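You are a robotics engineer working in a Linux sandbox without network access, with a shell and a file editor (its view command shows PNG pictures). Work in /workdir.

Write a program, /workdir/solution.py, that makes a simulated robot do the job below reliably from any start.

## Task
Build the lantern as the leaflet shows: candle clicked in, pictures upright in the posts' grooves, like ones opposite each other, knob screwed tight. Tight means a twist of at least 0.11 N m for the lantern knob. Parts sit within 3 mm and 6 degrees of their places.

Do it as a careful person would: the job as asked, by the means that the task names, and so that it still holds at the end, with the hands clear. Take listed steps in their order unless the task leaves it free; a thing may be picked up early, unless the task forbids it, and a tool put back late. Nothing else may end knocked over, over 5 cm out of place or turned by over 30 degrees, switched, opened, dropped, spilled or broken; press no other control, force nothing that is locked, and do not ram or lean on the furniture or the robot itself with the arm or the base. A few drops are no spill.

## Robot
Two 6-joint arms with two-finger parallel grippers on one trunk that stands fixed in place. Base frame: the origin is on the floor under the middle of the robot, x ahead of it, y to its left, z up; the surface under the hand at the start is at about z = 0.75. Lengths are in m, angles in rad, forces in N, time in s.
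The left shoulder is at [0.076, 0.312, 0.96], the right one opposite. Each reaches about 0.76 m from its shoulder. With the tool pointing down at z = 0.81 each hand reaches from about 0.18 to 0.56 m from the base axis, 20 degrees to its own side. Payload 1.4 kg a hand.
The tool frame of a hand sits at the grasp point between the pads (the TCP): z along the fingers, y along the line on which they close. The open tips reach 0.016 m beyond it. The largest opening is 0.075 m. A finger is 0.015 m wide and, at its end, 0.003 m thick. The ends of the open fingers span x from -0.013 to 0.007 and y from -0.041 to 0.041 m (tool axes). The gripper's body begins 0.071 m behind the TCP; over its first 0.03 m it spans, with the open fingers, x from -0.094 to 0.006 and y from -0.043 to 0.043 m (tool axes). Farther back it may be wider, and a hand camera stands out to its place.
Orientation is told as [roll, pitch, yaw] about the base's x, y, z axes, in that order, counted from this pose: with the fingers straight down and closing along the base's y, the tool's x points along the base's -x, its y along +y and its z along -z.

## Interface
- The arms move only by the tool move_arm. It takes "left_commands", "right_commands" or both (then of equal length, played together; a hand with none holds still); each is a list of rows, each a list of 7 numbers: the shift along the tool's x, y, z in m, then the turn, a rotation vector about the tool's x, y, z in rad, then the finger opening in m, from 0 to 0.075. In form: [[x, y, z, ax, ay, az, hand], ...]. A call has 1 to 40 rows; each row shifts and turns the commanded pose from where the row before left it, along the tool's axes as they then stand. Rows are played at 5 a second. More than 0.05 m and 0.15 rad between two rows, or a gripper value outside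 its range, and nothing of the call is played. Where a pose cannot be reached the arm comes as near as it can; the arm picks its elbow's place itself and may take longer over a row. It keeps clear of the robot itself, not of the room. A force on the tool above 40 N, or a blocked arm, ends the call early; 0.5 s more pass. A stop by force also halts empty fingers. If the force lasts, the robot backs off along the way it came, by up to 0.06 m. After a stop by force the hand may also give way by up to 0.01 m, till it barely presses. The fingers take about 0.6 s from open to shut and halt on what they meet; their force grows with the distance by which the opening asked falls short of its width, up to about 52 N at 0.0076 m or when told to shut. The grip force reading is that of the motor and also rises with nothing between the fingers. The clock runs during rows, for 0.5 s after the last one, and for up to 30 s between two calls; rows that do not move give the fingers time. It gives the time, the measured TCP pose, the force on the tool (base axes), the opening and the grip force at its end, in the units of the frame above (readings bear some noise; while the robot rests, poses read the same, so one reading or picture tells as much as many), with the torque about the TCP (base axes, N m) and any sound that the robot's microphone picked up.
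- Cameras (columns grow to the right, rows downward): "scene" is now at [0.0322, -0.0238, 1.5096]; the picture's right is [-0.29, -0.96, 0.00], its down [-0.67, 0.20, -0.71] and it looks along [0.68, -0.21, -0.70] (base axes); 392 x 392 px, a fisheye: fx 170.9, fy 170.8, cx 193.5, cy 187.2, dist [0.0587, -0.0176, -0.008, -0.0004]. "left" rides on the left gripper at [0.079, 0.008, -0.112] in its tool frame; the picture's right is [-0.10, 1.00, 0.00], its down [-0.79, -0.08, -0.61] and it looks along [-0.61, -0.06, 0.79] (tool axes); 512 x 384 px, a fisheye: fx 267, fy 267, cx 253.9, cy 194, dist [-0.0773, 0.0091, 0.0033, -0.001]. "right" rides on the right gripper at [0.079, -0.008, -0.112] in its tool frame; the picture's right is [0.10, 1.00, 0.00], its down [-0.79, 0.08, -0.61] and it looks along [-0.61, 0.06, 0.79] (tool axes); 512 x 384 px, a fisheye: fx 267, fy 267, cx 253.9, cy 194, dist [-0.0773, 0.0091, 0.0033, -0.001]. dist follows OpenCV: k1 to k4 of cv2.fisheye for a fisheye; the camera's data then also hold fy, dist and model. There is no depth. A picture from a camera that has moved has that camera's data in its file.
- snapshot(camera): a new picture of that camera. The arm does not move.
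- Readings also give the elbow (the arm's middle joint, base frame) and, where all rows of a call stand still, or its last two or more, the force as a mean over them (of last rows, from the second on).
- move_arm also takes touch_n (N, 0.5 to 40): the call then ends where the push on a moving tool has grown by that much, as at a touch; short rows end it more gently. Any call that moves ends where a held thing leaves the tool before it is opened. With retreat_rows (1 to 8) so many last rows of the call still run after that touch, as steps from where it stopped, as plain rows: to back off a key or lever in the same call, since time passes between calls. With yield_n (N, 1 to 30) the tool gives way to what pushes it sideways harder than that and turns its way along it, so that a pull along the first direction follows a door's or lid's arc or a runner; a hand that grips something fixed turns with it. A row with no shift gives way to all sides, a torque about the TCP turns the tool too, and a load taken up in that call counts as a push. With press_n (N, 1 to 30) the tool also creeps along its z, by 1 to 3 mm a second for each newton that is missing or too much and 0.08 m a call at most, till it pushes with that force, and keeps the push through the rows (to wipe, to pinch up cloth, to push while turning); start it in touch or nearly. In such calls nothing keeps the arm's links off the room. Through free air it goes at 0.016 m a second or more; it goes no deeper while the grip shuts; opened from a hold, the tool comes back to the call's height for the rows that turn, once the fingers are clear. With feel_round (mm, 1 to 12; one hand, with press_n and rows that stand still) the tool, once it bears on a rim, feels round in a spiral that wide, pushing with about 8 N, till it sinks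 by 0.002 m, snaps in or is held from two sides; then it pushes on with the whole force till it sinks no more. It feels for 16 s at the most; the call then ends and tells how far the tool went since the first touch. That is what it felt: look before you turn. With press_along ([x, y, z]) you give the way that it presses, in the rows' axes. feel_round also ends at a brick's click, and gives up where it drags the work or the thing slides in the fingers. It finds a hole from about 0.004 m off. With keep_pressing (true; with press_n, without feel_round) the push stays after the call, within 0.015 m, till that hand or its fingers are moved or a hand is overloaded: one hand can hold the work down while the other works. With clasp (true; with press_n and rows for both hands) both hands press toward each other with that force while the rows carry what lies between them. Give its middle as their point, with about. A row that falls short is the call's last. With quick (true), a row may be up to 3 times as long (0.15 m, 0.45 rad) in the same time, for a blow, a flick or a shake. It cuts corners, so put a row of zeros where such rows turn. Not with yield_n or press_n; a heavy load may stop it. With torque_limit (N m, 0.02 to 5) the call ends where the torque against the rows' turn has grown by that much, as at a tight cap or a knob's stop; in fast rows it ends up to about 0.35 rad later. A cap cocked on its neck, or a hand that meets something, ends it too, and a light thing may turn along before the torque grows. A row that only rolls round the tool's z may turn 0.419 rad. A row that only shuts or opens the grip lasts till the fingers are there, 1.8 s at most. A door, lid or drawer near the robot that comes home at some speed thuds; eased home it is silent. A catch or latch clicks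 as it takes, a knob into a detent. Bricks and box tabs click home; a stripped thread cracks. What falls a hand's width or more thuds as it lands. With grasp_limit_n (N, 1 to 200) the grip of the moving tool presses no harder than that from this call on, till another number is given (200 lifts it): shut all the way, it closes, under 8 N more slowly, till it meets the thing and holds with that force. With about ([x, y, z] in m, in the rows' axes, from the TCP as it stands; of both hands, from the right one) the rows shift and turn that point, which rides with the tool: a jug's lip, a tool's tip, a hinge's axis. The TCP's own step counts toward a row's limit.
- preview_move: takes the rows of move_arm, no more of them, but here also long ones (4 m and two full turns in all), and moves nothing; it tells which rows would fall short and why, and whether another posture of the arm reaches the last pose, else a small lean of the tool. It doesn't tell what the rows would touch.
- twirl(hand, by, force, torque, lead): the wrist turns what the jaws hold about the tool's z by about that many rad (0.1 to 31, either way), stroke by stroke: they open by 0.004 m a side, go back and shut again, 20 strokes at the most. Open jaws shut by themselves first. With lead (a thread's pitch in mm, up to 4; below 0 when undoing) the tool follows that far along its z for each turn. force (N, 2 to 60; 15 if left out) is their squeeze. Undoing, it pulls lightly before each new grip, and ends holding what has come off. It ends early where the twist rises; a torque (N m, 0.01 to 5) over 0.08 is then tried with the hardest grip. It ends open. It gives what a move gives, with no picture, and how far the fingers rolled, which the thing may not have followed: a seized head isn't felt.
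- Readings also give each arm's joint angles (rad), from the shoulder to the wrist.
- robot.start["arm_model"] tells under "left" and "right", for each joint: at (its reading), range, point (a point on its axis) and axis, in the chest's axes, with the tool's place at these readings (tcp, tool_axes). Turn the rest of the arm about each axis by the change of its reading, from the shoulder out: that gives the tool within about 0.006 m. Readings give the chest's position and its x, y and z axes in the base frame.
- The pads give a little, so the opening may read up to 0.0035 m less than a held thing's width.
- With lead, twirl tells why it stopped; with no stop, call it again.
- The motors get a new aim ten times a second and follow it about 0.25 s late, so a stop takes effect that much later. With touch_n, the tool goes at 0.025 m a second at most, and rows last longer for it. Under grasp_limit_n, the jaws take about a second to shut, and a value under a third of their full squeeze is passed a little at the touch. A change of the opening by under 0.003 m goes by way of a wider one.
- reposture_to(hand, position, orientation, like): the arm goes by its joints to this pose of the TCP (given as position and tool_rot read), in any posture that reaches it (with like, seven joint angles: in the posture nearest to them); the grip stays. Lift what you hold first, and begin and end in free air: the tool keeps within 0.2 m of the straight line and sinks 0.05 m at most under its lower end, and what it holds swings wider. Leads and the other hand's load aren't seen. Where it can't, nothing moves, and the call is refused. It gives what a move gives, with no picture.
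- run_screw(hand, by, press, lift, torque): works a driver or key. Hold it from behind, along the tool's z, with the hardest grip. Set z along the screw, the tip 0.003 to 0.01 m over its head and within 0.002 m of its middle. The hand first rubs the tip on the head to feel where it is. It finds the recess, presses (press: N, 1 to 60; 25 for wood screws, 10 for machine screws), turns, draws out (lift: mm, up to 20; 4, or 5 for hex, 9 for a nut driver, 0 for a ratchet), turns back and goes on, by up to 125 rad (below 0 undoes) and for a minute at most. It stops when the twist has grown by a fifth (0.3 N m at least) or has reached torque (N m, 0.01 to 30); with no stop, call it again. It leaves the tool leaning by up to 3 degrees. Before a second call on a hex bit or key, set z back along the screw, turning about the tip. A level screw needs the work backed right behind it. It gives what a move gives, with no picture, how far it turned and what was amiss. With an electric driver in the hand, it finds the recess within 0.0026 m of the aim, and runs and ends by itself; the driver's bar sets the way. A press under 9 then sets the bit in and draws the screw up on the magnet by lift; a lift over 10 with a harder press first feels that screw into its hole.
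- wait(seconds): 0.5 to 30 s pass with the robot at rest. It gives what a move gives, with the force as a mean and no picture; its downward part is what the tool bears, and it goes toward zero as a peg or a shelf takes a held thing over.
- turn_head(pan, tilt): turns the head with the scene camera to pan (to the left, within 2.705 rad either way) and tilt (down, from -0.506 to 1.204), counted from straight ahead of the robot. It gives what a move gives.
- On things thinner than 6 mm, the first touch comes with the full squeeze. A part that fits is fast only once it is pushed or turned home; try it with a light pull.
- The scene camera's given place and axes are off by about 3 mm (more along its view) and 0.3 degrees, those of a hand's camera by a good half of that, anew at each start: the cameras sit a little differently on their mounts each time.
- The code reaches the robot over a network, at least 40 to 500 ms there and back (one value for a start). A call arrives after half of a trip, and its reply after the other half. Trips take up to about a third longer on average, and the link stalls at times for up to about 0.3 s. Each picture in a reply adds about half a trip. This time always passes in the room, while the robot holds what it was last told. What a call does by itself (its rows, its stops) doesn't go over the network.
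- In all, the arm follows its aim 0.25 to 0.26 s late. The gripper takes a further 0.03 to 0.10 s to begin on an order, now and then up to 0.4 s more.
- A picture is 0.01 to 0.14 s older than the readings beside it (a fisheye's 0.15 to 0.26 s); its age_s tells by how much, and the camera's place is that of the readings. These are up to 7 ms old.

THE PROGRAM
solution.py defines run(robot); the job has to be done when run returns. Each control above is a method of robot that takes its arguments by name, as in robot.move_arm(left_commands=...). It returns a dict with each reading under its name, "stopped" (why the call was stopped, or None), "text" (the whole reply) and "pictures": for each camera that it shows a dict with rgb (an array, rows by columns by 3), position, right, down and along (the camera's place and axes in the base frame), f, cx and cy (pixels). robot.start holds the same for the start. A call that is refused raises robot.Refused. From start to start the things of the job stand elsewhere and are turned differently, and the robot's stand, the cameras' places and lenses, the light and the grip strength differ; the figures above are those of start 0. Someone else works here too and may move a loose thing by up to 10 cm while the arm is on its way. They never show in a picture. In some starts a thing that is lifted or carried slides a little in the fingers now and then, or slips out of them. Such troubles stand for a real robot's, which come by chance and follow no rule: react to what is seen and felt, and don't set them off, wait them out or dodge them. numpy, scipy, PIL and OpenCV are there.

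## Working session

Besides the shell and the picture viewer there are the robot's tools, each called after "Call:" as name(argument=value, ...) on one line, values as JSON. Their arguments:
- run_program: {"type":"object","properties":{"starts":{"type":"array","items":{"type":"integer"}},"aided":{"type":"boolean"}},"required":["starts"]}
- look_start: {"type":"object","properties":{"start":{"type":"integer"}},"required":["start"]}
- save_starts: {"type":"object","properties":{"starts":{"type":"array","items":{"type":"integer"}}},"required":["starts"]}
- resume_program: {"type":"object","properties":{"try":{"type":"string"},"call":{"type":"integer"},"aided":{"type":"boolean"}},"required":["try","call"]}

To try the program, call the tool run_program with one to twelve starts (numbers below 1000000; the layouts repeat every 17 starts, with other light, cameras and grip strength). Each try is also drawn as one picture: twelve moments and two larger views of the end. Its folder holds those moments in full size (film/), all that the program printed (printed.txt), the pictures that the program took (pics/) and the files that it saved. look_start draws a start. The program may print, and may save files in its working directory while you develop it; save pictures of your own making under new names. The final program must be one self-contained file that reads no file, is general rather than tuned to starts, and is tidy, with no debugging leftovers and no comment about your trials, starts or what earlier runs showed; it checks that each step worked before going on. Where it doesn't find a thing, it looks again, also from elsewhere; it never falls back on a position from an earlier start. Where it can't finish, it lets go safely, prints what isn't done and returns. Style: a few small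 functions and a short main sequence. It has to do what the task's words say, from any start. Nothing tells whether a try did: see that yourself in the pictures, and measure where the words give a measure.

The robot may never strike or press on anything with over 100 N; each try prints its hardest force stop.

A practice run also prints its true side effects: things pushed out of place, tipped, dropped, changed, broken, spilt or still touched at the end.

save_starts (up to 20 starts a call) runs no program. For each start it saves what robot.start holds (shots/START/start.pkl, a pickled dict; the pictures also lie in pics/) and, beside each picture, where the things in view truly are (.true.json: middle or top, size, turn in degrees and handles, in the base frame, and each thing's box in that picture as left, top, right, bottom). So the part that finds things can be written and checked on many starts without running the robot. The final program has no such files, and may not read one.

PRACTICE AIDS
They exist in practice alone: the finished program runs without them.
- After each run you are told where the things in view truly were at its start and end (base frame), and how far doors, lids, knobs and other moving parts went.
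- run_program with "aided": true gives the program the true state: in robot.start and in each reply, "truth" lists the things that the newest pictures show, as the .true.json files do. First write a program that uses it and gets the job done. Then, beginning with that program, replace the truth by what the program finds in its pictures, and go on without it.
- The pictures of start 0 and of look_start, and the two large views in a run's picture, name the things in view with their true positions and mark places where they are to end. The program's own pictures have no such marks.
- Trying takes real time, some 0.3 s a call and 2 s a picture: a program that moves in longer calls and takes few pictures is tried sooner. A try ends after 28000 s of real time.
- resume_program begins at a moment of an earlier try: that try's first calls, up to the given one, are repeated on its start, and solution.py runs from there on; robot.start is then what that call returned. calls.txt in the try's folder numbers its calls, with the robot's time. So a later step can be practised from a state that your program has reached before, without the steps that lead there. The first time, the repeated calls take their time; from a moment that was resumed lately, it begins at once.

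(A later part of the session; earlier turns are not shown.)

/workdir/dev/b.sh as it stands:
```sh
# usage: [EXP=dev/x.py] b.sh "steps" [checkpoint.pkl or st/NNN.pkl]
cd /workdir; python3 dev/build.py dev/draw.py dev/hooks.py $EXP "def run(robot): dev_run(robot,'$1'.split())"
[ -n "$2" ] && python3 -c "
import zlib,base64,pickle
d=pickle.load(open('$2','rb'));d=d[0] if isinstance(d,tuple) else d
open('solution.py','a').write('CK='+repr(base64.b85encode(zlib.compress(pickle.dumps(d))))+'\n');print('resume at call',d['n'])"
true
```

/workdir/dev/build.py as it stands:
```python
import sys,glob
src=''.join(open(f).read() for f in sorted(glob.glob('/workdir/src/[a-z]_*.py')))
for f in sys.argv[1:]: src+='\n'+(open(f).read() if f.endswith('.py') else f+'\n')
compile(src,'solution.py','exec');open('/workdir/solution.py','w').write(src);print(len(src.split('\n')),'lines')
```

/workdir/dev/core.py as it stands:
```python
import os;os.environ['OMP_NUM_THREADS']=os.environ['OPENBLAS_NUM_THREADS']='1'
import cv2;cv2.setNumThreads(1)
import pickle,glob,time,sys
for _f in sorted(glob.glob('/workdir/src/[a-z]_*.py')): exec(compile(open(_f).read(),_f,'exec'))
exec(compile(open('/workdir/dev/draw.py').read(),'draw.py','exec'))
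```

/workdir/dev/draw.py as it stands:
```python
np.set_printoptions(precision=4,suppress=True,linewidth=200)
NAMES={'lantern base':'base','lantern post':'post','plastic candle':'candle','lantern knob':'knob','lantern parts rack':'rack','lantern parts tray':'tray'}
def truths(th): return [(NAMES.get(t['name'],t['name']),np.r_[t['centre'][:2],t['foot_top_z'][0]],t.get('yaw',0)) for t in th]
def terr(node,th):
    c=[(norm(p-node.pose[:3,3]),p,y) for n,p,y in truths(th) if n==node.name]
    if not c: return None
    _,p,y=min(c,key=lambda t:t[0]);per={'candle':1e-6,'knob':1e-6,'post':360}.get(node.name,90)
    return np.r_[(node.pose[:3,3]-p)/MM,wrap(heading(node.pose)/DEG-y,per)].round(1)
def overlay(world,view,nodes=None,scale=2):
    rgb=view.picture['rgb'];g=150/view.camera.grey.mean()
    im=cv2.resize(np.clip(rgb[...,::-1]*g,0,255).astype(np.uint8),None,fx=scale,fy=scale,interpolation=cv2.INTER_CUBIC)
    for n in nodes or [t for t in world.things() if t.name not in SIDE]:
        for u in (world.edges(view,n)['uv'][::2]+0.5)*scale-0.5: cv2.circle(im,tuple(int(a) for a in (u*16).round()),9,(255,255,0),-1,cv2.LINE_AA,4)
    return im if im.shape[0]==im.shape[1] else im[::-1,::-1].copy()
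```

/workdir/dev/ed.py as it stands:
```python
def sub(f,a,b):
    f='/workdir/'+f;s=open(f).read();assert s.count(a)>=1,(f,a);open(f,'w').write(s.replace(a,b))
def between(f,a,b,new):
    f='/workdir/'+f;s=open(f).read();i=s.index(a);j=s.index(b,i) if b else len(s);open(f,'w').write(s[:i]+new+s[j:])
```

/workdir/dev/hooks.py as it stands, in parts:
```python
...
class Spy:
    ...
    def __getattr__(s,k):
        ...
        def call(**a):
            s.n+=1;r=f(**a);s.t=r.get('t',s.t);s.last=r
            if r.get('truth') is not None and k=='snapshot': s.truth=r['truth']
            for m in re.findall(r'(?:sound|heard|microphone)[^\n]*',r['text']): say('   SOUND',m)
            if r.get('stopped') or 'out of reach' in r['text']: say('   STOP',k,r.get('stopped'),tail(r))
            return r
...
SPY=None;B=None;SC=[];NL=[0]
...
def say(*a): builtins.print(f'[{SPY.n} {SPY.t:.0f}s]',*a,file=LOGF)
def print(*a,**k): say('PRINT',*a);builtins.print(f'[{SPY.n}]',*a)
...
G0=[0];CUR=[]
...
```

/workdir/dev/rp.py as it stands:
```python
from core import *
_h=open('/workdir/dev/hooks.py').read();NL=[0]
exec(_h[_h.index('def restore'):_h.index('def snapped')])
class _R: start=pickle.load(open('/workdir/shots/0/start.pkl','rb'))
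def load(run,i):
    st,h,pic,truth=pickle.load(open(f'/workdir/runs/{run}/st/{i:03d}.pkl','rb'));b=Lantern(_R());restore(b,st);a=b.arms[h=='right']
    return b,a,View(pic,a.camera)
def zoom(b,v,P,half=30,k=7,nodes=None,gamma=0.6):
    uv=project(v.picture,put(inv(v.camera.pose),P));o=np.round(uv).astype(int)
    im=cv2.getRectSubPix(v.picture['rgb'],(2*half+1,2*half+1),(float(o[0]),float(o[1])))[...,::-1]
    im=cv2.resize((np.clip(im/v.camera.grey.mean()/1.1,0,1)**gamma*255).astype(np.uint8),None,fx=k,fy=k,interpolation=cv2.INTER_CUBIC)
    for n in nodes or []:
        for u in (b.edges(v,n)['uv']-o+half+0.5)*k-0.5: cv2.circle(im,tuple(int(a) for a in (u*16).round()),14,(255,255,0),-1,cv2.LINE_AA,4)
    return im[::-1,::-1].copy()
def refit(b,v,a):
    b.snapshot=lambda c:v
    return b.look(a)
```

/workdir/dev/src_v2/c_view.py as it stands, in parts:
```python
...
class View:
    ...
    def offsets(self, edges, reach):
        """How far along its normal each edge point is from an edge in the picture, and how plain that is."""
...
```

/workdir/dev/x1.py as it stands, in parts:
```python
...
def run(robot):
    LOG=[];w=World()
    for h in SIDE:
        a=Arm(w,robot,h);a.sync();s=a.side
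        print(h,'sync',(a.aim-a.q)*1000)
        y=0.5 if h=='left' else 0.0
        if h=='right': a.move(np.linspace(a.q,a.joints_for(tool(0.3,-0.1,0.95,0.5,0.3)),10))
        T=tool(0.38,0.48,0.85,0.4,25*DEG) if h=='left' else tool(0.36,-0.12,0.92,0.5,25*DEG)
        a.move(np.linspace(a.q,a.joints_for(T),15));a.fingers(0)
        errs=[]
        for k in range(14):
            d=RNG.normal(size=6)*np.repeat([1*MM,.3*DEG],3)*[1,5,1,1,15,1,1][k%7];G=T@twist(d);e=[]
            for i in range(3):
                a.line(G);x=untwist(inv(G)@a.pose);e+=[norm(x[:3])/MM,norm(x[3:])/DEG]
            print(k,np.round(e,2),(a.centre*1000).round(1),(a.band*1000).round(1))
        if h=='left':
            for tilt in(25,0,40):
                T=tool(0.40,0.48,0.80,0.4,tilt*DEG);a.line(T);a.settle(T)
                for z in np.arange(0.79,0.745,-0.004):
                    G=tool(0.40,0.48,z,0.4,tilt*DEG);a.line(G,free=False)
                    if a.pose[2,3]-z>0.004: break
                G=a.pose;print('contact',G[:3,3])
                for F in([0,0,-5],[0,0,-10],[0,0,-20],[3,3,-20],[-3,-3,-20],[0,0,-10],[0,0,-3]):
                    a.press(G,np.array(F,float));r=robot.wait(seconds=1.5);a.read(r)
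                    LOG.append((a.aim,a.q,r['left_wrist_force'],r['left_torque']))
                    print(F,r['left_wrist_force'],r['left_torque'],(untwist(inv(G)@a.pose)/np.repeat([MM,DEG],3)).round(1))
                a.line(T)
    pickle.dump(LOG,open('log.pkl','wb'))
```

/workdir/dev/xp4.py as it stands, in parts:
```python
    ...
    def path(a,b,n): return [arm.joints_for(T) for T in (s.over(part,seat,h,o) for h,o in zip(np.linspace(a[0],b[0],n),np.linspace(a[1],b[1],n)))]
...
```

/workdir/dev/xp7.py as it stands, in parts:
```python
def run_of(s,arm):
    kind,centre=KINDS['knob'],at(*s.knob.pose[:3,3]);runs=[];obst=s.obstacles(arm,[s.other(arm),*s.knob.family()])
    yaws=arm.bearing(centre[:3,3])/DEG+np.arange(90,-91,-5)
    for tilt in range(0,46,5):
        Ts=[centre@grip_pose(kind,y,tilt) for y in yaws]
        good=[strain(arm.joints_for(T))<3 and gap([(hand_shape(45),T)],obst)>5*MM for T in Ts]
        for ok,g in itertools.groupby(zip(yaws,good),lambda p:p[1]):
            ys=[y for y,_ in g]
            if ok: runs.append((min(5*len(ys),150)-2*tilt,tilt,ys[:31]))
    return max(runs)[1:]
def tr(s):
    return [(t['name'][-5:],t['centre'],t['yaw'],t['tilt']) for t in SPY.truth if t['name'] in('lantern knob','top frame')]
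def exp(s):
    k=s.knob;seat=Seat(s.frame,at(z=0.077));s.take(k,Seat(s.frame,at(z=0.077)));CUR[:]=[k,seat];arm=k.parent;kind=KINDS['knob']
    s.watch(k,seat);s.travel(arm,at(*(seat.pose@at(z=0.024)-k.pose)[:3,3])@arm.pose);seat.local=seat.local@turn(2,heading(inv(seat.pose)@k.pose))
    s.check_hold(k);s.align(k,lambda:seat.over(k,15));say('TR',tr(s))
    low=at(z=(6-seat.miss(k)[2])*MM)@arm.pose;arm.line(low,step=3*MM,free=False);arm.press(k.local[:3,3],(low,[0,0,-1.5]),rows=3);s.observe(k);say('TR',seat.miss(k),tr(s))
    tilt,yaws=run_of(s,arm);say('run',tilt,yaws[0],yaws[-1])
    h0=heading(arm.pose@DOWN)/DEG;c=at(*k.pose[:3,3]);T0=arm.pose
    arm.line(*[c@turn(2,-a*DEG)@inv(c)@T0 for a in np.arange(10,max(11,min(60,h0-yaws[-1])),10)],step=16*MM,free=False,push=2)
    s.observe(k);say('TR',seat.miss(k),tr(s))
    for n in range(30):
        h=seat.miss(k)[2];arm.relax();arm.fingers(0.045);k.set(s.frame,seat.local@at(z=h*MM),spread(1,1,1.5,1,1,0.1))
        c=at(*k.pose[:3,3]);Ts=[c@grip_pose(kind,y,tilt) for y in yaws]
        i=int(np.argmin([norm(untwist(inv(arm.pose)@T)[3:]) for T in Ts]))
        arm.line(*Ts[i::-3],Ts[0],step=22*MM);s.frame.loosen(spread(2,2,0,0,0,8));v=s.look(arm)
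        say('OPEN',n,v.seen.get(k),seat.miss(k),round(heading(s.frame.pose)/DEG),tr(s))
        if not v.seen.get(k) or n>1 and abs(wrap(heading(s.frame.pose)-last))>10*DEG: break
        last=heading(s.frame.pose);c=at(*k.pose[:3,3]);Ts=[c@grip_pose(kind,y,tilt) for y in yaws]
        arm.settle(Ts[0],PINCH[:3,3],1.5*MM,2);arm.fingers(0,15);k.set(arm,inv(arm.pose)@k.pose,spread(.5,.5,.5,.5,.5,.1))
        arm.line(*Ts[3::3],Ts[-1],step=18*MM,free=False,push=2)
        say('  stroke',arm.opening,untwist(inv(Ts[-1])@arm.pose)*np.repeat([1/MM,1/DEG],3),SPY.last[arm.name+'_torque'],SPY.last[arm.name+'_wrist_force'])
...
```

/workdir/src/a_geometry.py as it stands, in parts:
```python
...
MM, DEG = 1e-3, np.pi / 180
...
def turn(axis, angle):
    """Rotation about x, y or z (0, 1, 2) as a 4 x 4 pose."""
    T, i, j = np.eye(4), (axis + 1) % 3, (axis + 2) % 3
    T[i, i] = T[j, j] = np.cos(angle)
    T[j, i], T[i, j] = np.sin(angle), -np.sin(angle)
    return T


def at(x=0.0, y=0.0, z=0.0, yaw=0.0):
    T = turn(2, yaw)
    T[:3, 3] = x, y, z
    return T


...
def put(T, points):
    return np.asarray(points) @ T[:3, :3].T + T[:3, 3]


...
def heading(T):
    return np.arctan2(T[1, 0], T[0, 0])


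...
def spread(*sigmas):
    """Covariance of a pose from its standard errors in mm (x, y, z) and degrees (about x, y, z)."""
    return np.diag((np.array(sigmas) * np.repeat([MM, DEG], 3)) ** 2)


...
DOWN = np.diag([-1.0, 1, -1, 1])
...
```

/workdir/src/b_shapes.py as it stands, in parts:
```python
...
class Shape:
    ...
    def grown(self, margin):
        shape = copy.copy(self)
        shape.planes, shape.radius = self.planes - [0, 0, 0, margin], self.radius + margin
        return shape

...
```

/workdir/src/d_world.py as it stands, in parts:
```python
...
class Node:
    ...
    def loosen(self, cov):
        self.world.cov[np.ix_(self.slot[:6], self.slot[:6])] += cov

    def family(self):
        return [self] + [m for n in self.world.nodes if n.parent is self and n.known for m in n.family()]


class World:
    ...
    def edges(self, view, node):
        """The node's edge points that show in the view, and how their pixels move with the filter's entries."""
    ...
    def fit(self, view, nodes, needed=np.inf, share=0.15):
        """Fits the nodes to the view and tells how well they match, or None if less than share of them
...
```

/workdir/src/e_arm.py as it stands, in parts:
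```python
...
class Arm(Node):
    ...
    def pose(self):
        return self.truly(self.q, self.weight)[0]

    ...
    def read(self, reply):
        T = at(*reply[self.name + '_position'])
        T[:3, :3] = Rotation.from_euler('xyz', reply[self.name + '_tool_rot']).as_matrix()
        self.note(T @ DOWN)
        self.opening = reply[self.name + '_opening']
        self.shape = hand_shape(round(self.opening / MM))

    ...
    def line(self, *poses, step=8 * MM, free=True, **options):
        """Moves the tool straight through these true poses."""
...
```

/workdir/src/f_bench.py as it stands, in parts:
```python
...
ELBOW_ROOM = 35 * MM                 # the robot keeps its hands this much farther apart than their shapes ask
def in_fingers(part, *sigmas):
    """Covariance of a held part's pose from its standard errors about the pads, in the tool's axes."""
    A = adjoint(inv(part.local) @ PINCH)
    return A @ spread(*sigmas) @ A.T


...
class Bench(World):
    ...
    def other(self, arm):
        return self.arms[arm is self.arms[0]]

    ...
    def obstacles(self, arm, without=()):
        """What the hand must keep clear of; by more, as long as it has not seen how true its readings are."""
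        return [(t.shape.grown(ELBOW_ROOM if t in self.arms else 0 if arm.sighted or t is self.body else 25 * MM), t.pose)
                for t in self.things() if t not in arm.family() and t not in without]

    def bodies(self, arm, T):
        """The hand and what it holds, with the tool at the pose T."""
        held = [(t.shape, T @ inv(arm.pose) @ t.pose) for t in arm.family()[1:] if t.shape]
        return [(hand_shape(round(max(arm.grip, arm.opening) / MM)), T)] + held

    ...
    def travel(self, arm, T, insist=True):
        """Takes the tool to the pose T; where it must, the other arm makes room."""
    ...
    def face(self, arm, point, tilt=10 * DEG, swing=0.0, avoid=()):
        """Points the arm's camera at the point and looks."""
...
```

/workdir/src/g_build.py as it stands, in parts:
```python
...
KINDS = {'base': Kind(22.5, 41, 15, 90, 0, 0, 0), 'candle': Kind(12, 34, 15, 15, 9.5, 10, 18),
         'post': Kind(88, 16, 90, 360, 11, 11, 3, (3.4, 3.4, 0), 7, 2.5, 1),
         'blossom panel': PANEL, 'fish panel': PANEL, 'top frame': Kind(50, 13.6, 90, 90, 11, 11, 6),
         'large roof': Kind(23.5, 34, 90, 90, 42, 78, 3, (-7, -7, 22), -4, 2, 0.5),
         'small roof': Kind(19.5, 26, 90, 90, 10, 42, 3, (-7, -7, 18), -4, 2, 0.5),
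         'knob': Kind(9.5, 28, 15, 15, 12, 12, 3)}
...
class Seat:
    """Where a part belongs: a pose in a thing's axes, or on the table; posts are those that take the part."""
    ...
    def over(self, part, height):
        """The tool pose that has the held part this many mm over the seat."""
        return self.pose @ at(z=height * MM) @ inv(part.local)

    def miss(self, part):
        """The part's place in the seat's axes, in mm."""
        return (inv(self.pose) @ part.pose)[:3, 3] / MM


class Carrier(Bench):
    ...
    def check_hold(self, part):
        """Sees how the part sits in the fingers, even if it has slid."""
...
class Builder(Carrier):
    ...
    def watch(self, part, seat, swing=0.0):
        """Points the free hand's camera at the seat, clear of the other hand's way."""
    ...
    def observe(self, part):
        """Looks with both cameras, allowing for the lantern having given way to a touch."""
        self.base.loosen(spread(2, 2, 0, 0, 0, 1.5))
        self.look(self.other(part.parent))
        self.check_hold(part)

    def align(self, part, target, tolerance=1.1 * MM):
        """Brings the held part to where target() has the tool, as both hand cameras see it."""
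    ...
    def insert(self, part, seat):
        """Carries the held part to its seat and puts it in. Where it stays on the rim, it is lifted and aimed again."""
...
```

```bash
cd /workdir; python3 - <<'EOF'
import sys;sys.path.insert(0,'dev')
from ed import *
f='dev/xp7.py'
sub(f,"def run_of(s,arm):\n    kind,centre=KINDS['knob'],at(*s.knob.pose[:3,3]);","def run_of(s,arm,P,tilts=range(0,46,5)):\n    kind,centre=KINDS['knob'],at(*P);")
sub(f,"for tilt in range(0,46,5):\n","for tilt in tilts:\n")
sub(f,"s.obstacles(arm,[s.other(arm),*s.knob.family()])","s.obstacles(arm,[s.other(arm),s.knob])")
between(f,"    s.watch(k,seat)","    for n in range(30)","""    P=put(seat.pose,[0,0,0.012]);t0=np.arccos(-k.local[2,2])/DEG;_,yaws=run_of(s,arm,P,[t0]);yaws=yaws[2:-2];say('run0',t0,yaws[0],yaws[-1])
    seat.local=seat.local@turn(2,yaws[0]*DEG-heading(seat.over(k,12)@DOWN))
    s.travel(arm,seat.over(k,24));s.face(s.other(arm),P,20*DEG,0,[(sh.grown(ELBOW_ROOM),T) for sh,T in s.bodies(arm,seat.over(k,12))]) if P[1]>-0.22 else 0
    s.check_hold(k);s.align(k,lambda:seat.over(k,15));say('TR',tr(s))
    low=at(z=(7-seat.miss(k)[2])*MM)@arm.pose;arm.line(low,step=3*MM,free=False);s.observe(k);say('TR',seat.miss(k),tr(s),SPY.last[arm.name+'_wrist_force'])
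    for ys in (yaws[2:10:2],yaws[10::2]):
        c=at(*P);T0=seat.over(k,11)
        arm.line(*[c@turn(2,(y-yaws[0])*DEG)@inv(c)@T0 for y in ys],step=14*MM,free=False,push=2)
        s.observe(k);say('TR',seat.miss(k),tr(s),SPY.last[arm.name+'_wrist_force'])
    tilt,yaws=run_of(s,arm,P);say('run',tilt,yaws[0],yaws[-1])
""")
sub(f,"range(30)","range(14)")
EOF
EXP=dev/xp7.py sh dev/b.sh "survey exp"
```

```text
1530 lines
```

Call:
run_program(starts=[0,2,3,6,7], aided=true)

```text
start 0: the program ran to its end; ended at 117 s after 58 calls; force stops 0; side effects: nl knob is still touched; picture: runs/024_start0/film.png
truly, at the start (base frame, m): lantern base middle [0.566, -0.003, 0.765], turned 171.0 degrees; lantern post middle [0.445, 0.135, 0.819], turned -90.0 degrees; lantern post middle [0.497, 0.135, 0.819], turned 90.0 degrees; lantern post middle [0.549, 0.135, 0.819], turned 0.0 degrees; lantern post middle [0.601, 0.135, 0.819], turned -180.0 degrees; blossom panel middle [0.443, 0.26, 0.806], turned -90.0 degrees; fish panel middle [0.495, 0.26, 0.806], turned -90.0 degrees; blossom panel middle [0.599, 0.26, 0.806], turned -90.0 degrees; fish panel middle [0.547, 0.26, 0.806], turned -90.0 degrees; top frame middle [0.439, -0.24, 0.798], turned -3.0 degrees; large roof middle [0.611, -0.202, 0.772], turned -94.0 degrees; small roof middle [0.57, -0.335, 0.769], turned -93.0 degrees; plastic candle middle [0.365, 0.174, 0.776], turned -104.0 degrees; lantern knob middle [0.476, -0.388, 0.773], turned 86.0 degrees; lantern parts tray middle [0.533, -0.257, 0.755], turned -94.0 degrees; lantern parts rack middle [0.545, 0.22, 0.76], turned -90.0 degrees
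truly, at the end (base frame, m): lantern base middle [0.566, -0.003, 0.765], turned 171.0 degrees; lantern post middle [0.445, 0.135, 0.819], turned -90.0 degrees; lantern post middle [0.497, 0.135, 0.819], turned 90.0 degrees; lantern post middle [0.549, 0.135, 0.819], turned 0.0 degrees; lantern post middle [0.601, 0.135, 0.819], turned -180.0 degrees; blossom panel middle [0.443, 0.26, 0.806], turned -90.0 degrees; fish panel middle [0.495, 0.26, 0.806], turned -90.0 degrees; blossom panel middle [0.599, 0.26, 0.806], turned -90.0 degrees; fish panel middle [0.547, 0.26, 0.806], turned -90.0 degrees; top frame middle [0.439, -0.239, 0.798], turned -3.0 degrees; large roof middle [0.611, -0.201, 0.772], turned -94.0 degrees; small roof middle [0.57, -0.335, 0.769], turned -93.0 degrees; plastic candle middle [0.365, 0.174, 0.776], turned -104.0 degrees; lantern knob middle [0.441, -0.236, 0.862], turned 172.0 degrees; lantern parts tray middle [0.534, -0.256, 0.755], turned -94.0 degrees; lantern parts rack middle [0.545, 0.22, 0.76], turned -90.0 degrees
se;arm.line(low,step=3*MM,free=False);s.observe(k);say('TR',seat.miss(k),tr(s),SPY.last[arm.name+'_wrist_force'])
                                                                                                                          ~~~~~~~~^^^^^^^^^^^^^^^^^^^^^^^^^
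KeyError: 'right_wrist_force'

[58] end, real 129 cpu 16

start 2: the program ran to its end; ended at 118 s after 63 calls; force stops 0; side effects: nl knob is still touched; picture: runs/024_start2/film.png
truly, at the start (base frame, m): lantern base middle [0.346, -0.16, 0.765], turned 27.0 degrees; lantern post middle [0.34, 0.003, 0.819], turned -93.0 degrees; lantern post middle [0.392, 0.0, 0.819], turned 87.0 degrees; lantern post middle [0.444, -0.003, 0.819], turned -3.0 degrees; lantern post middle [0.496, -0.006, 0.819], turned 177.0 degrees; blossom panel middle [0.346, 0.128, 0.806], turned -93.0 degrees; fish panel middle [0.398, 0.125, 0.806], turned -93.0 degrees; blossom panel middle [0.502, 0.119, 0.806], turned -93.0 degrees; fish panel middle [0.45, 0.122, 0.806], turned -93.0 degrees; top frame middle [0.369, -0.399, 0.798], turned -80.0 degrees; large roof middle [0.524, -0.37, 0.772], turned -90.0 degrees; small roof middle [0.524, -0.52, 0.769], turned -90.0 degrees; plastic candle middle [0.515, -0.116, 0.776], turned 95.0 degrees; lantern knob middle [0.268, -0.343, 0.769], turned -109.0 degrees; lantern parts tray middle [0.45, -0.43, 0.755], turned -90.0 degrees; lantern parts rack middle [0.445, 0.082, 0.76], turned -93.0 degrees
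truly, at the end (base frame, m): lantern base middle [0.346, -0.16, 0.765], turned 27.0 degrees; lantern post middle [0.34, 0.003, 0.819], turned -93.0 degrees; lantern post middle [0.392, 0.0, 0.819], turned 87.0 degrees; lantern post middle [0.444, -0.003, 0.819], turned -3.0 degrees; lantern post middle [0.496, -0.006, 0.819], turned 177.0 degrees; blossom panel middle [0.346, 0.128, 0.806], turned -93.0 degrees; fish panel middle [0.398, 0.125, 0.806], turned -93.0 degrees; blossom panel middle [0.502, 0.119, 0.806], turned -93.0 degrees; fish panel middle [0.45, 0.122, 0.806], turned -93.0 degrees; top frame middle [0.369, -0.399, 0.798], turned -80.0 degrees; large roof middle [0.524, -0.37, 0.772], turned -90.0 degrees; small roof middle [0.524, -0.52, 0.769], turned -90.0 degrees; plastic candle middle [0.515, -0.116, 0.776], turned 95.0 degrees; lantern knob middle [0.368, -0.4, 0.858], turned 32.0 degrees; lantern parts tray middle [0.45, -0.43, 0.755], turned -90.0 degrees; lantern parts rack middle [0.445, 0.082, 0.76], turned -93.0 degrees
se;arm.line(low,step=3*MM,free=False);s.observe(k);say('TR',seat.miss(k),tr(s),SPY.last[arm.name+'_wrist_force'])
                                                                                                                          ~~~~~~~~^^^^^^^^^^^^^^^^^^^^^^^^^
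KeyError: 'right_wrist_force'

[63] end, real 136 cpu 18

start 3: the program ran to its end; ended at 125 s after 64 calls; force stops 0; side effects: nl knob is still touched; picture: runs/024_start3/film.png
truly, at the start (base frame, m): lantern base middle [0.404, -0.109, 0.765], turned 64.0 degrees; lantern post middle [0.383, 0.041, 0.819], turned -92.0 degrees; lantern post middle [0.436, 0.039, 0.819], turned 88.0 degrees; lantern post middle [0.487, 0.038, 0.819], turned -2.0 degrees; lantern post middle [0.539, 0.036, 0.819], turned 178.0 degrees; blossom panel middle [0.386, 0.166, 0.806], turned -92.0 degrees; fish panel middle [0.438, 0.164, 0.806], turned -92.0 degrees; blossom panel middle [0.542, 0.161, 0.806], turned -92.0 degrees; fish panel middle [0.49, 0.162, 0.806], turned -92.0 degrees; top frame middle [0.399, -0.306, 0.798], turned -89.0 degrees; large roof middle [0.56, -0.31, 0.772], turned -89.0 degrees; small roof middle [0.564, -0.46, 0.769], turned -89.0 degrees; plastic candle middle [0.493, 0.253, 0.779], turned 76.0 degrees; lantern knob middle [0.38, -0.51, 0.773], turned 59.0 degrees; lantern parts tray middle [0.488, -0.372, 0.755], turned -89.0 degrees; lantern parts rack middle [0.486, 0.123, 0.76], turned -92.0 degrees
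truly, at the end (base frame, m): lantern base middle [0.404, -0.109, 0.765], turned 64.0 degrees; lantern post middle [0.383, 0.041, 0.819], turned -92.0 degrees; lantern post middle [0.436, 0.039, 0.819], turned 88.0 degrees; lantern post middle [0.487, 0.038, 0.819], turned -2.0 degrees; lantern post middle [0.539, 0.036, 0.819], turned 178.0 degrees; blossom panel middle [0.386, 0.166, 0.806], turned -92.0 degrees; fish panel middle [0.438, 0.164, 0.806], turned -92.0 degrees; blossom panel middle [0.542, 0.161, 0.806], turned -92.0 degrees; fish panel middle [0.49, 0.162, 0.806], turned -92.0 degrees; top frame middle [0.399, -0.306, 0.798], turned -89.0 degrees; large roof middle [0.56, -0.31, 0.772], turned -89.0 degrees; small roof middle [0.564, -0.46, 0.769], turned -89.0 degrees; plastic candle middle [0.493, 0.253, 0.779], turned 76.0 degrees; lantern knob middle [0.401, -0.306, 0.862], turned 166.0 degrees; lantern parts rack middle [0.486, 0.123, 0.76], turned -92.0 degrees; lantern parts tray middle [0.488, -0.372, 0.755], turned -89.0 degrees
se;arm.line(low,step=3*MM,free=False);s.observe(k);say('TR',seat.miss(k),tr(s),SPY.last[arm.name+'_wrist_force'])
                                                                                                                          ~~~~~~~~^^^^^^^^^^^^^^^^^^^^^^^^^
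KeyError: 'right_wrist_force'

[64] end, real 136 cpu 18

start 6: the program ran to its end; ended at 107 s after 55 calls; force stops 0; side effects: nl knob is still touched; picture: runs/024_start6/film.png
truly, at the start (base frame, m): lantern base middle [0.6, -0.096, 0.765], turned -167.0 degrees; lantern post middle [0.402, 0.054, 0.819], turned -93.0 degrees; lantern post middle [0.454, 0.052, 0.819], turned 87.0 degrees; lantern post middle [0.505, 0.049, 0.819], turned -3.0 degrees; lantern post middle [0.557, 0.047, 0.819], turned 177.0 degrees; blossom panel middle [0.406, 0.179, 0.806], turned -93.0 degrees; fish panel middle [0.458, 0.177, 0.806], turned -93.0 degrees; blossom panel middle [0.562, 0.172, 0.806], turned -93.0 degrees; fish panel middle [0.51, 0.174, 0.806], turned -93.0 degrees; top frame middle [0.409, -0.303, 0.798], turned -89.0 degrees; large roof middle [0.57, -0.308, 0.772], turned -89.0 degrees; small roof middle [0.573, -0.458, 0.769], turned -89.0 degrees; plastic candle middle [0.405, -0.154, 0.776], turned -17.0 degrees; lantern knob middle [0.386, -0.455, 0.773], turned 26.0 degrees; lantern parts tray middle [0.497, -0.369, 0.755], turned -89.0 degrees; lantern parts rack middle [0.506, 0.134, 0.76], turned -93.0 degrees
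truly, at the end (base frame, m): lantern base middle [0.6, -0.096, 0.765], turned -167.0 degrees; lantern post middle [0.402, 0.054, 0.819], turned -93.0 degrees; lantern post middle [0.454, 0.052, 0.819], turned 87.0 degrees; lantern post middle [0.505, 0.049, 0.819], turned -3.0 degrees; lantern post middle [0.557, 0.047, 0.819], turned 177.0 degrees; blossom panel middle [0.406, 0.179, 0.806], turned -93.0 degrees; fish panel middle [0.458, 0.177, 0.806], turned -93.0 degrees; blossom panel middle [0.562, 0.172, 0.806], turned -93.0 degrees; fish panel middle [0.51, 0.174, 0.806], turned -93.0 degrees; top frame middle [0.409, -0.303, 0.798], turned -89.0 degrees; large roof middle [0.57, -0.308, 0.772], turned -89.0 degrees; small roof middle [0.573, -0.458, 0.769], turned -89.0 degrees; plastic candle middle [0.405, -0.154, 0.776], turned -17.0 degrees; lantern knob middle [0.407, -0.302, 0.862], turned 136.0 degrees; lantern parts rack middle [0.506, 0.134, 0.76], turned -93.0 degrees; lantern parts tray middle [0.497, -0.369, 0.755], turned -89.0 degrees
se;arm.line(low,step=3*MM,free=False);s.observe(k);say('TR',seat.miss(k),tr(s),SPY.last[arm.name+'_wrist_force'])
                                                                                                                          ~~~~~~~~^^^^^^^^^^^^^^^^^^^^^^^^^
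KeyError: 'right_wrist_force'

[55] end, real 112 cpu 15

start 7: the program ran to its end; ended at 92 s after 38 calls; force stops 0; side effects: none; picture: runs/024_start7/film.png
truly, at the start (base frame, m): lantern base middle [0.337, -0.053, 0.765], turned -95.0 degrees; lantern post middle [0.345, 0.085, 0.819], turned -90.0 degrees; lantern post middle [0.397, 0.085, 0.819], turned 90.0 degrees; lantern post middle [0.449, 0.085, 0.819], turned 0.0 degrees; lantern post middle [0.501, 0.085, 0.819], turned -180.0 degrees; blossom panel middle [0.343, 0.21, 0.806], turned -90.0 degrees; fish panel middle [0.395, 0.21, 0.806], turned -90.0 degrees; blossom panel middle [0.499, 0.21, 0.806], turned -90.0 degrees; fish panel middle [0.447, 0.21, 0.806], turned -90.0 degrees; top frame middle [0.363, -0.262, 0.798], turned -90.0 degrees; large roof middle [0.515, -0.09, 0.768], turned -164.0 degrees; small roof middle [0.524, -0.42, 0.769], turned -90.0 degrees; plastic candle middle [0.288, 0.067, 0.779], turned -101.0 degrees; lantern parts rack middle [0.445, 0.17, 0.76], turned -90.0 degrees; lantern parts tray middle [0.45, -0.33, 0.755], turned -90.0 degrees
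truly, at the end (base frame, m): lantern base middle [0.337, -0.053, 0.765], turned -95.0 degrees; lantern post middle [0.345, 0.085, 0.819], turned -90.0 degrees; lantern post middle [0.397, 0.085, 0.819], turned 90.0 degrees; lantern post middle [0.449, 0.085, 0.819], turned 0.0 degrees; lantern post middle [0.501, 0.085, 0.819], turned -180.0 degrees; blossom panel middle [0.343, 0.21, 0.806], turned -90.0 degrees; fish panel middle [0.395, 0.21, 0.806], turned -90.0 degrees; blossom panel middle [0.499, 0.21, 0.806], turned -90.0 degrees; fish panel middle [0.447, 0.21, 0.806], turned -90.0 degrees; top frame middle [0.363, -0.262, 0.798], turned -90.0 degrees; large roof middle [0.515, -0.09, 0.768], turned -164.0 degrees; small roof middle [0.524, -0.42, 0.769], turned -90.0 degrees; plastic candle middle [0.288, 0.067, 0.779], turned -101.0 degrees; lantern knob middle [0.695, -0.423, 0.769], turned 139.0 degrees; lantern parts rack middle [0.445, 0.17, 0.76], turned -90.0 degrees; lantern parts tray middle [0.45, -0.33, 0.755], turned -90.0 degrees
ind=KINDS['knob']
                                            ~~~~~~^^^^^^^^^^^^^^^^^^^^^^^^^^^^^
  File "solution.py", line 1431, in g
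    r=f(s,*a,**k)
  File "solution.py", line 1071, in take
    raise Failed(f'the {part.name} is not where it was')
<run_path>.Failed: the knob is not where it was

[38] end, real 86 cpu 13
```

```bash
cd /workdir; for s in 0 2 3 6; do sed -n '/STEP exp/,$p' runs/024_start$s/log.txt | grep -E "aligned|TR|run0|SLID" | sed 's/  */ /g; s/\[ /[/g' | cut -c1-200; done; grep -E "spot|locate|kno|PRINT" runs/024_start7/log.txt | cut -c1-160 | head -20; ls runs/024_start2/st | tail -1
python3 - <<'EOF'
import sys;sys.path.insert(0,'dev')
from ed import *
sub('dev/hooks.py',"s.t=r.get('t',s.t);s.last=r","s.t=r.get('t',s.t);s.last=s.last if k=='snapshot' else r")
s=open('dev/xp7.py').read()
i=s.index("    k=s.knob;seat");j=s.index("    for ys in (yaws[2:10")
open('dev/xp8.py','w').write(s[:i]+"""    k=s.knob;seat=Seat(s.frame,at(z=0.077));CUR[:]=[k,seat];G0[0]=k.local;arm=k.parent;kind=KINDS['knob'];s.observe(k);say('TR',seat.miss(k),tr(s))
    P=put(seat.pose,[0,0,0.008]);t0=np.arccos(-k.local[2,2])/DEG;yaws=heading(arm.pose@DOWN)/DEG-np.arange(0,110,5);seat.local=seat.local@turn(2,heading(inv(seat.pose)@k.pose))
"""+s[j:].replace("seat.over(k,11)","seat.over(k,8)").replace("range(14)","range(22)"))
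EOF
EXP=dev/xp8.py sh dev/b.sh exp runs/024_start2/st/$(ls runs/024_start2/st | tail -1)
```

```text
[43 94s] run0 27.96782092260673 89.10891633162944 -40.89108366837056
[55 112s] aligned [-0.42 -1.15 -0.49 0.23 -0.21 0.03]
[55 112s] TR [('frame', [0.439, -0.239, 0.798], -3.0, 0), (' knob', [0.441, -0.236, 0.862], 173.0, 1)]
 low=at(z=(7-seat.miss(k)[2])*MM)@arm.pose;arm.line(low,step=3*MM,free=False);s.observe(k);say('TR',seat.miss(k),tr(s),SPY.last[arm.name+'_wrist_force'])
[45 93s] run0 20.381540783657194 62.30183467143689 -67.6981653285631
[60 115s] aligned [-0.27 1.74 -0.38 0.15 0.25 -0.05]
[60 115s] TR [('frame', [0.369, -0.399, 0.798], -80.0, 0), (' knob', [0.368, -0.4, 0.863], 32.0, 5)]
 low=at(z=(7-seat.miss(k)[2])*MM)@arm.pose;arm.line(low,step=3*MM,free=False);s.observe(k);say('TR',seat.miss(k),tr(s),SPY.last[arm.name+'_wrist_force'])
[47 100s] run0 22.71826178010079 79.49286349758648 -50.50713650241352
[54 112s] SLID knob [3.1 0.2 -1.52 0.01 0.27 0.02]
[61 121s] aligned [-0.99 -0.45 -0.08 -0.13 0.02 -0.11]
[61 121s] TR [('frame', [0.399, -0.306, 0.798], -89.0, 0), (' knob', [0.4, -0.306, 0.864], 166.0, 5)]
 low=at(z=(7-seat.miss(k)[2])*MM)@arm.pose;arm.line(low,step=3*MM,free=False);s.observe(k);say('TR',seat.miss(k),tr(s),SPY.last[arm.name+'_wrist_force'])
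[40 84s] run0 20.41661060109205 80.53936166982496 -49.46063833017504
[52 103s] aligned [-0.47 1.02 1.25 0.24 0.48 -0.06]
[52 103s] TR [('frame', [0.409, -0.303, 0.798], -89.0, 0), (' knob', [0.408, -0.302, 0.864], 136.0, 5)]
 low=at(z=(7-seat.miss(k)[2])*MM)@arm.pose;arm.line(low,step=3*MM,free=False);s.observe(k);say('TR',seat.miss(k),tr(s),SPY.last[arm.name+'_wrist_force'])
[8 19s] spot rack True [0.448, 0.17, 0.752] True
[8 19s] spot base True [0.34, -0.053, 0.752] True
[8 19s] spot top frame True [0.368, -0.262, 0.752] True
[8 19s] spot large roof True [0.52, -0.089, 0.752] True
[8 19s] spot small roof True [0.533, -0.422, 0.752] True
[8 19s] spot knob True [0.728, -0.374, 0.752] True
[8 19s] spot candle True [0.295, 0.069, 0.752] True
[8 19s] locate base True
[15 45s] locate rack True
[29 76s] locate top frame True
[32 84s] locate knob True
[35 89s] look 8 right kno1.09
[35 89s] TAKE knob [0.726, -0.377, 0.752]
[38 92s] look 9 right kno0.05!
    k=s.knob;seat=Seat(s.frame,at(z=0.077));s.take(k,Seat(s.frame,at(z=0.077)));CUR[:]=[k,seat];arm=k.parent;kind=KINDS['knob']
<run_path>.Failed: the knob is not where it was
[38 92s] PRINT end, real 86 cpu 13
020.pkl
1526 lines
resume at call 63
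```

Call:
resume_program(try="024_start2", call=63, aided=true)

```text
start 2: the program ran to its end; ended at 550 s after 152 calls; force stops 0; side effects: nl knob is still touched; picture: runs/025_start2/film.png
truly, at the start (base frame, m): lantern base middle [0.346, -0.16, 0.765], turned 27.0 degrees; lantern post middle [0.34, 0.003, 0.819], turned -93.0 degrees; lantern post middle [0.392, 0.0, 0.819], turned 87.0 degrees; lantern post middle [0.444, -0.003, 0.819], turned -3.0 degrees; lantern post middle [0.496, -0.006, 0.819], turned 177.0 degrees; blossom panel middle [0.346, 0.128, 0.806], turned -93.0 degrees; fish panel middle [0.398, 0.125, 0.806], turned -93.0 degrees; blossom panel middle [0.502, 0.119, 0.806], turned -93.0 degrees; fish panel middle [0.45, 0.122, 0.806], turned -93.0 degrees; top frame middle [0.369, -0.399, 0.798], turned -80.0 degrees; large roof middle [0.524, -0.37, 0.772], turned -90.0 degrees; small roof middle [0.524, -0.52, 0.769], turned -90.0 degrees; plastic candle middle [0.515, -0.116, 0.776], turned 95.0 degrees; lantern knob middle [0.268, -0.343, 0.769], turned -109.0 degrees; lantern parts tray middle [0.45, -0.43, 0.755], turned -90.0 degrees; lantern parts rack middle [0.445, 0.082, 0.76], turned -93.0 degrees
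truly, at the end (base frame, m): lantern base middle [0.346, -0.16, 0.765], turned 27.0 degrees; lantern post middle [0.34, 0.003, 0.819], turned -93.0 degrees; lantern post middle [0.392, 0.0, 0.819], turned 87.0 degrees; lantern post middle [0.444, -0.003, 0.819], turned -3.0 degrees; lantern post middle [0.496, -0.006, 0.819], turned 177.0 degrees; blossom panel middle [0.346, 0.128, 0.806], turned -93.0 degrees; fish panel middle [0.398, 0.125, 0.806], turned -93.0 degrees; blossom panel middle [0.502, 0.119, 0.806], turned -93.0 degrees; fish panel middle [0.45, 0.122, 0.806], turned -93.0 degrees; top frame middle [0.385, -0.399, 0.798], turned -161.0 degrees; large roof middle [0.535, -0.371, 0.772], turned -90.0 degrees; small roof middle [0.524, -0.52, 0.769], turned -90.0 degrees; plastic candle middle [0.515, -0.116, 0.776], turned 95.0 degrees; lantern knob middle [0.385, -0.399, 0.851], turned -147.0 degrees; lantern parts tray middle [0.45, -0.43, 0.755], turned -90.0 degrees; lantern parts rack middle [0.445, 0.082, 0.76], turned -93.0 degrees
    r=f(s,*a,**k)
  File "solution.py", line 649, in play
    raise Failed(f"the {self.name} arm was stopped: {reply['stopped'] or 'out of reach'}")
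<run_path>.Failed: the right arm was stopped: stopped in row 32 (right hand): the held thing left the tool; the commanded pose is now the measured one

[215] end, real 629 cpu 13
```

```bash
cd /workdir; sed -n '/STEP exp/,$p' runs/025_start2/log.txt | grep -E "TR|OPEN|stroke|SOUND|STOP|run " | sed "s/  */ /g; s/\[ /[/g; s/[',()]//g; s/frame \[0\./f[./; s/0\.\([0-9]\)/.\1/g" | cut -c1-170
```

```text
[68 0s] TR [-.78 -1.71 8.91] [f[.369 -.399 .798] -8.0 0  knob [.368 -.4 .858] 32.0 5]
[71 124s] TR [.6 2.09 8.87] [f[.369 -.399 .798] -8.0 0  knob [.367 -.4 .858] -8.0 6] [2.8 -1.9 2.5]
[74 130s] TR [2.97 1.01 8.88] [f[.369 -.399 .799] -8.0 1  knob [.368 -.399 .857] -67.0 1] [-2.7 -.3 2.4]
[74 130s] run 0 72.29285164057794 -77.70714835942206
[78 140s] OPEN 0 True [-.82 .7 8.17] 10 [f[.369 -.399 .798] -8.0 0  knob [.369 -.399 .857] -67.0 0]
[81 152s] stroke .0272 [.67 -.98 .94 .05 .43 -1.03] [-.03 -.03 .03] [2.5 -.5 2.2]
[85 161s] OPEN 1 True [-.78 .54 7.66] 9 [f[.369 -.4 .798] -81.0 0  knob [.369 -.4 .857] 145.0 0]
[88 173s] stroke .0268 [2.75 2.12 .1 -.17 .43 -.51] [.0 -.16 .07] [2.4 -1.3 1.1]
[92 183s] OPEN 2 True [-.78 .43 6.98] 6 [f[.371 -.398 .798] -85.0 0  knob [.371 -.398 .856] -4.0 0]
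[96 196s] stroke .0271 [1.16 -2.78 1.63 .57 .28 -.45] [-.02 -.05 .07] [2.9 -.8 .5]
[100 206s] OPEN 3 True [-.68 .32 6.36] 2 [f[.368 -.399 .798] -89.0 0  knob [.368 -.399 .856] -154.0 0]
[104 219s] stroke .027 [-.98 -2.58 .34 .63 -0. -.1 ] [.09 -.05 .03] [2.9 -1.3 1.7]
[108 229s] OPEN 4 True [-.64 .4 5.81] -1 [f[.366 -.4 .798] -91.0 0  knob [.366 -.4 .855] 57.0 0]
[110 239s] stroke .0272 [.1 -1.36 -.08 .64 .12 -.15] [.0 -.05 .09] [3.2 -1.5 1.8]
[114 249s] OPEN 5 True [-.6 .33 5.41] -2 [f[.365 -.402 .798] -92.0 0  knob [.365 -.402 .855] -92.0 0]
[117 260s] stroke .0267 [1.06 -.04 -1.4 -.17 .4 -.2 ] [-.04 -.03 .05] [3.1 -1.0 2.2]
[121 270s] OPEN 6 True [-.83 .37 5.24] -2 [f[.366 -.401 .798] -93.0 0  knob [.366 -.401 .854] 118.0 0]
[124 281s] stroke .0272 [1.88 -.38 -.42 .17 .58 -.77] [.0 -.08 .06] [2.6 -1.1 .9]
[128 291s] OPEN 7 True [-.61 .42 4.81] -3 [f[.366 -.401 .798] -93.0 0  knob [.366 -.401 .854] -3.0 0]
[131 303s] stroke .027 [.76 -.15 -.36 .23 .41 -.65] [-.02 -.1 .03] [2.9 -.8 2.6]
[135 313s] OPEN 8 True [-.69 .5 4.37] -4 [f[.366 -.401 .798] -94.0 0  knob [.366 -.401 .854] -179.0 0]
[138 324s] stroke .0267 [.16 -.62 .08 .64 -.21 -.65] [-.02 -.05 .06] [3.6 .1 1.1]
[142 334s] OPEN 9 True [-.68 .4 4.06] -4 [f[.366 -.401 .798] -94.0 0  knob [.366 -.401 .853] 32.0 0]
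[144 344s] stroke .0271 [2.29 -.95 -.29 .29 .3 -.53] [-.04 -.08 .05] [2.7 -2.0 1.3]
[148 353s] OPEN 10 True [-.58 .38 3.53] -6 [f[.365 -.4 .798] -96.0 0  knob [.365 -.4 .853] -117.0 0]
[151 365s] stroke .0267 [.69 .22 -2.2 .13 -.22 -.47] [-.01 -.02 .07] [3.6 -1.2 3.9]
[155 375s] OPEN 11 True [-.53 .49 3.18] -6 [f[.365 -.4 .798] -96.0 0  knob [.365 -.4 .852] 94.0 0]
[158 386s] stroke .0271 [-.66 -1.01 -.76 .76 -.38 -.64] [.05 -.13 .05] [2.9 -1.8 2.1]
[162 396s] OPEN 12 True [-.55 .34 2.57] -7 [f[.364 -.401 .798] -97.0 0  knob [.364 -.401 .852] -54.0 0]
[166 409s] stroke .0268 [-.54 .16 -2.14 .19 -.28 -.01] [.08 .09 .03] [4.1 -1.9 1.9]
[170 419s] OPEN 13 True [-.54 .21 2.18] -8 [f[.364 -.402 .798] -98.0 0  knob [.364 -.402 .852] 156.0 0]
[174 432s] stroke .027 [1.5 2.2 -2.24 .06 .41 -.47] [.0 -.02 .06] [3.2 -1.1 1.7]
[178 442s] OPEN 14 True [-.42 .24 1.76] -9 [f[.367 -.401 .798] -99.0 0  knob [.367 -.401 .851] 7.0 0]
[182 455s] stroke .0269 [-4.02 8.21 -1.56 -.94 -.63 -.64] [-.08 -.06 .12] [3.2 -.8 -.3]
[186 466s] OPEN 15 True [-.9 -.97 1.99] -11 [f[.376 -.402 .798] -137.0 0  knob [.376 -.402 .851] -123.0 0]
[190 479s] stroke .027 [-4.49 2.6 -1.32 .11 -1.59 -.22] [-.02 -.01 .1] [2.9 -.7 .2]
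[194 488s] OPEN 16 True [-.13 -.47 1.75] -2 [f[.38 -.408 .798] 87.0 0  knob [.38 -.408 .851] 101.0 0]
[198 502s] stroke .0269 [-5.19 2.79 -2.69 0. -1.31 -.67] [-.02 .06 .17] [4.6 -1.2 1.5]
[202 512s] OPEN 17 True [-.33 -1.03 1.11] -2 [f[.387 -.413 .798] -2.0 0  knob [.387 -.413 .851] 12.0 0]
[206 525s] stroke .0267 [-2.76 -.62 -1.94 .81 -.78 -1.18] [-.02 -.06 .2] [4.4 -1.3 1.2]
[210 535s] OPEN 18 True [.06 -.07 1.33] -5 [f[.385 -.412 .798] -114.0 0  knob [.385 -.412 .851] -10.0 0]
[214 549s] STOP move_arm stopped in row 32 right hand: the held thing left the tool; the commanded pose is now the measured one stopped in row 32 right hand: the held thi
```

```bash
cd /workdir; cat > dev/z13.py <<'EOF'
from rp import *
import os
for run in ('023_start1','024_start0','024_start2','024_start3','024_start6'):
    n=0
    for i in range(1,30):
        f=f'runs/{run}/st/{i:03d}.pkl'
        if not os.path.exists(f): break
        tr=[t for t in pickle.load(open(f,'rb'))[3] if t['name']=='lantern knob'];b,a,v=load(run,i);k=b.knob
        if not tr or not k.known or norm((k.pose-a.pose)[:3,3])>0.06 or n>3: continue
        n+=1;est=np.arccos(k.pose[2,2])/DEG;L=k.local
        if k.parent: k.loosen(in_fingers(k,2,0.5,2,4,5,1))
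        else: k.loosen(spread(1,1,1,4,4,0))
        sc=b.fit(v,[k],0.3);e=b.edges(v,k);o,p=v.offsets(e,3)
        z=(inv(a.pose)@k.pose)[:3,2];z0=inv(a.pose)[:3,2]
        print(run,i,'held' if k.parent else 'free','true',tr[0]['tilt'],'est',round(est,1),'refit',round(np.arccos(k.pose[2,2])/DEG,1),'about x,y',(np.cross(z0,z)/DEG).round(1),round(sc,2),round(np.median(np.abs(o)),2),((put(k.pose,[0,0,.019])-tr[0]['centre'])/MM).round(1))
EOF
python3 dev/z13.py
```

```text
023_start1 10 free true 0 est 1.0 refit 3.3 about x,y [ 0.3  3.3 -0.1] 0.95 0.42 [ 2.3 -1.8  0.7]
023_start1 11 held true 1 est 1.4 refit 2.5 about x,y [ 0.9  2.4 -0.3] 0.91 0.29 [ 1.9 -0.5  3.2]
023_start1 14 held true 1 est 2.1 refit 3.9 about x,y [ 1.3  3.7 -0.4] 0.95 0.34 [1.8 0.6 2. ]
023_start1 16 held true 3 est 0.4 refit 1.0 about x,y [ 0.9  0.2 -0.4] 0.98 0.33 [1.8 2.8 2. ]
024_start0 9 free true 0 est 1.8 refit 3.7 about x,y [ 0.8  3.6 -0.4] 0.97 0.63 [ 7.1  1.6 -0.5]
024_start0 10 held true 1 est 3.0 refit 2.3 about x,y [-0.4  2.3  0.2] 0.96 0.41 [5.5 0.8 2.2]
024_start0 11 held true 1 est 0.2 refit 3.8 about x,y [-1.   3.6  0.5] 0.96 0.48 [ 7.1 -0.2  1.8]
024_start0 13 held true 1 est 0.5 refit 3.3 about x,y [-1.1  3.   0.6] 0.94 0.53 [6.3 0.4 2.4]
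024_start2 10 free true 0 est 1.7 refit 4.7 about x,y [-0.3  4.7  0.1] 0.91 0.45 [ 1.  -1.7  0.7]
024_start2 11 held true 1 est 2.6 refit 3.7 about x,y [ 0.4  3.7 -0. ] 0.91 0.51 [ 0.7 -0.9  1.7]
024_start2 12 held true 3 est 0.5 refit 3.2 about x,y [ 2.5  1.9 -0.9] 0.99 0.29 [-0.2 -1.3  1.4]
024_start2 14 held true 5 est 0.3 refit 1.4 about x,y [ 1.1  0.8 -0.4] 0.96 0.31 [1.8 1.2 1.4]
024_start3 10 free true 0 est 2.4 refit 5.5 about x,y [ 0.8  5.4 -0.3] 1.05 0.33 [ 2.9  1.9 -1.3]
024_start3 11 held true 1 est 3.3 refit 6.3 about x,y [ 1.1  6.2 -0.4] 0.95 0.23 [1.8 2.5 0.6]
024_start3 12 held true 4 est 0.6 refit 0.2 about x,y [-0.2  0.   0.1] 0.84 0.36 [-0.3  6.2 -0.2]
024_start3 14 held true 5 est 0.5 refit 0.2 about x,y [-0.1 -0.2  0. ] 0.86 0.32 [0.1 2.4 0.9]
024_start6 9 free true 0 est 2.3 refit 4.9 about x,y [ 0.7  4.8 -0.1] 0.97 0.39 [ 3.7  4.3 -0.7]
024_start6 10 held true 1 est 2.3 refit 3.2 about x,y [ 0.3  3.2 -0.1] 0.91 0.43 [4.3 7.2 1.5]
024_start6 11 held true 2 est 0.5 refit 2.5 about x,y [-0.7  2.3  0.3] 0.98 0.35 [2.1 2.8 0.4]
024_start6 13 held true 4 est 0.1 refit 1.0 about x,y [-0.5  0.9  0.2] 0.96 0.34 [2.  5.8 1.8]
```

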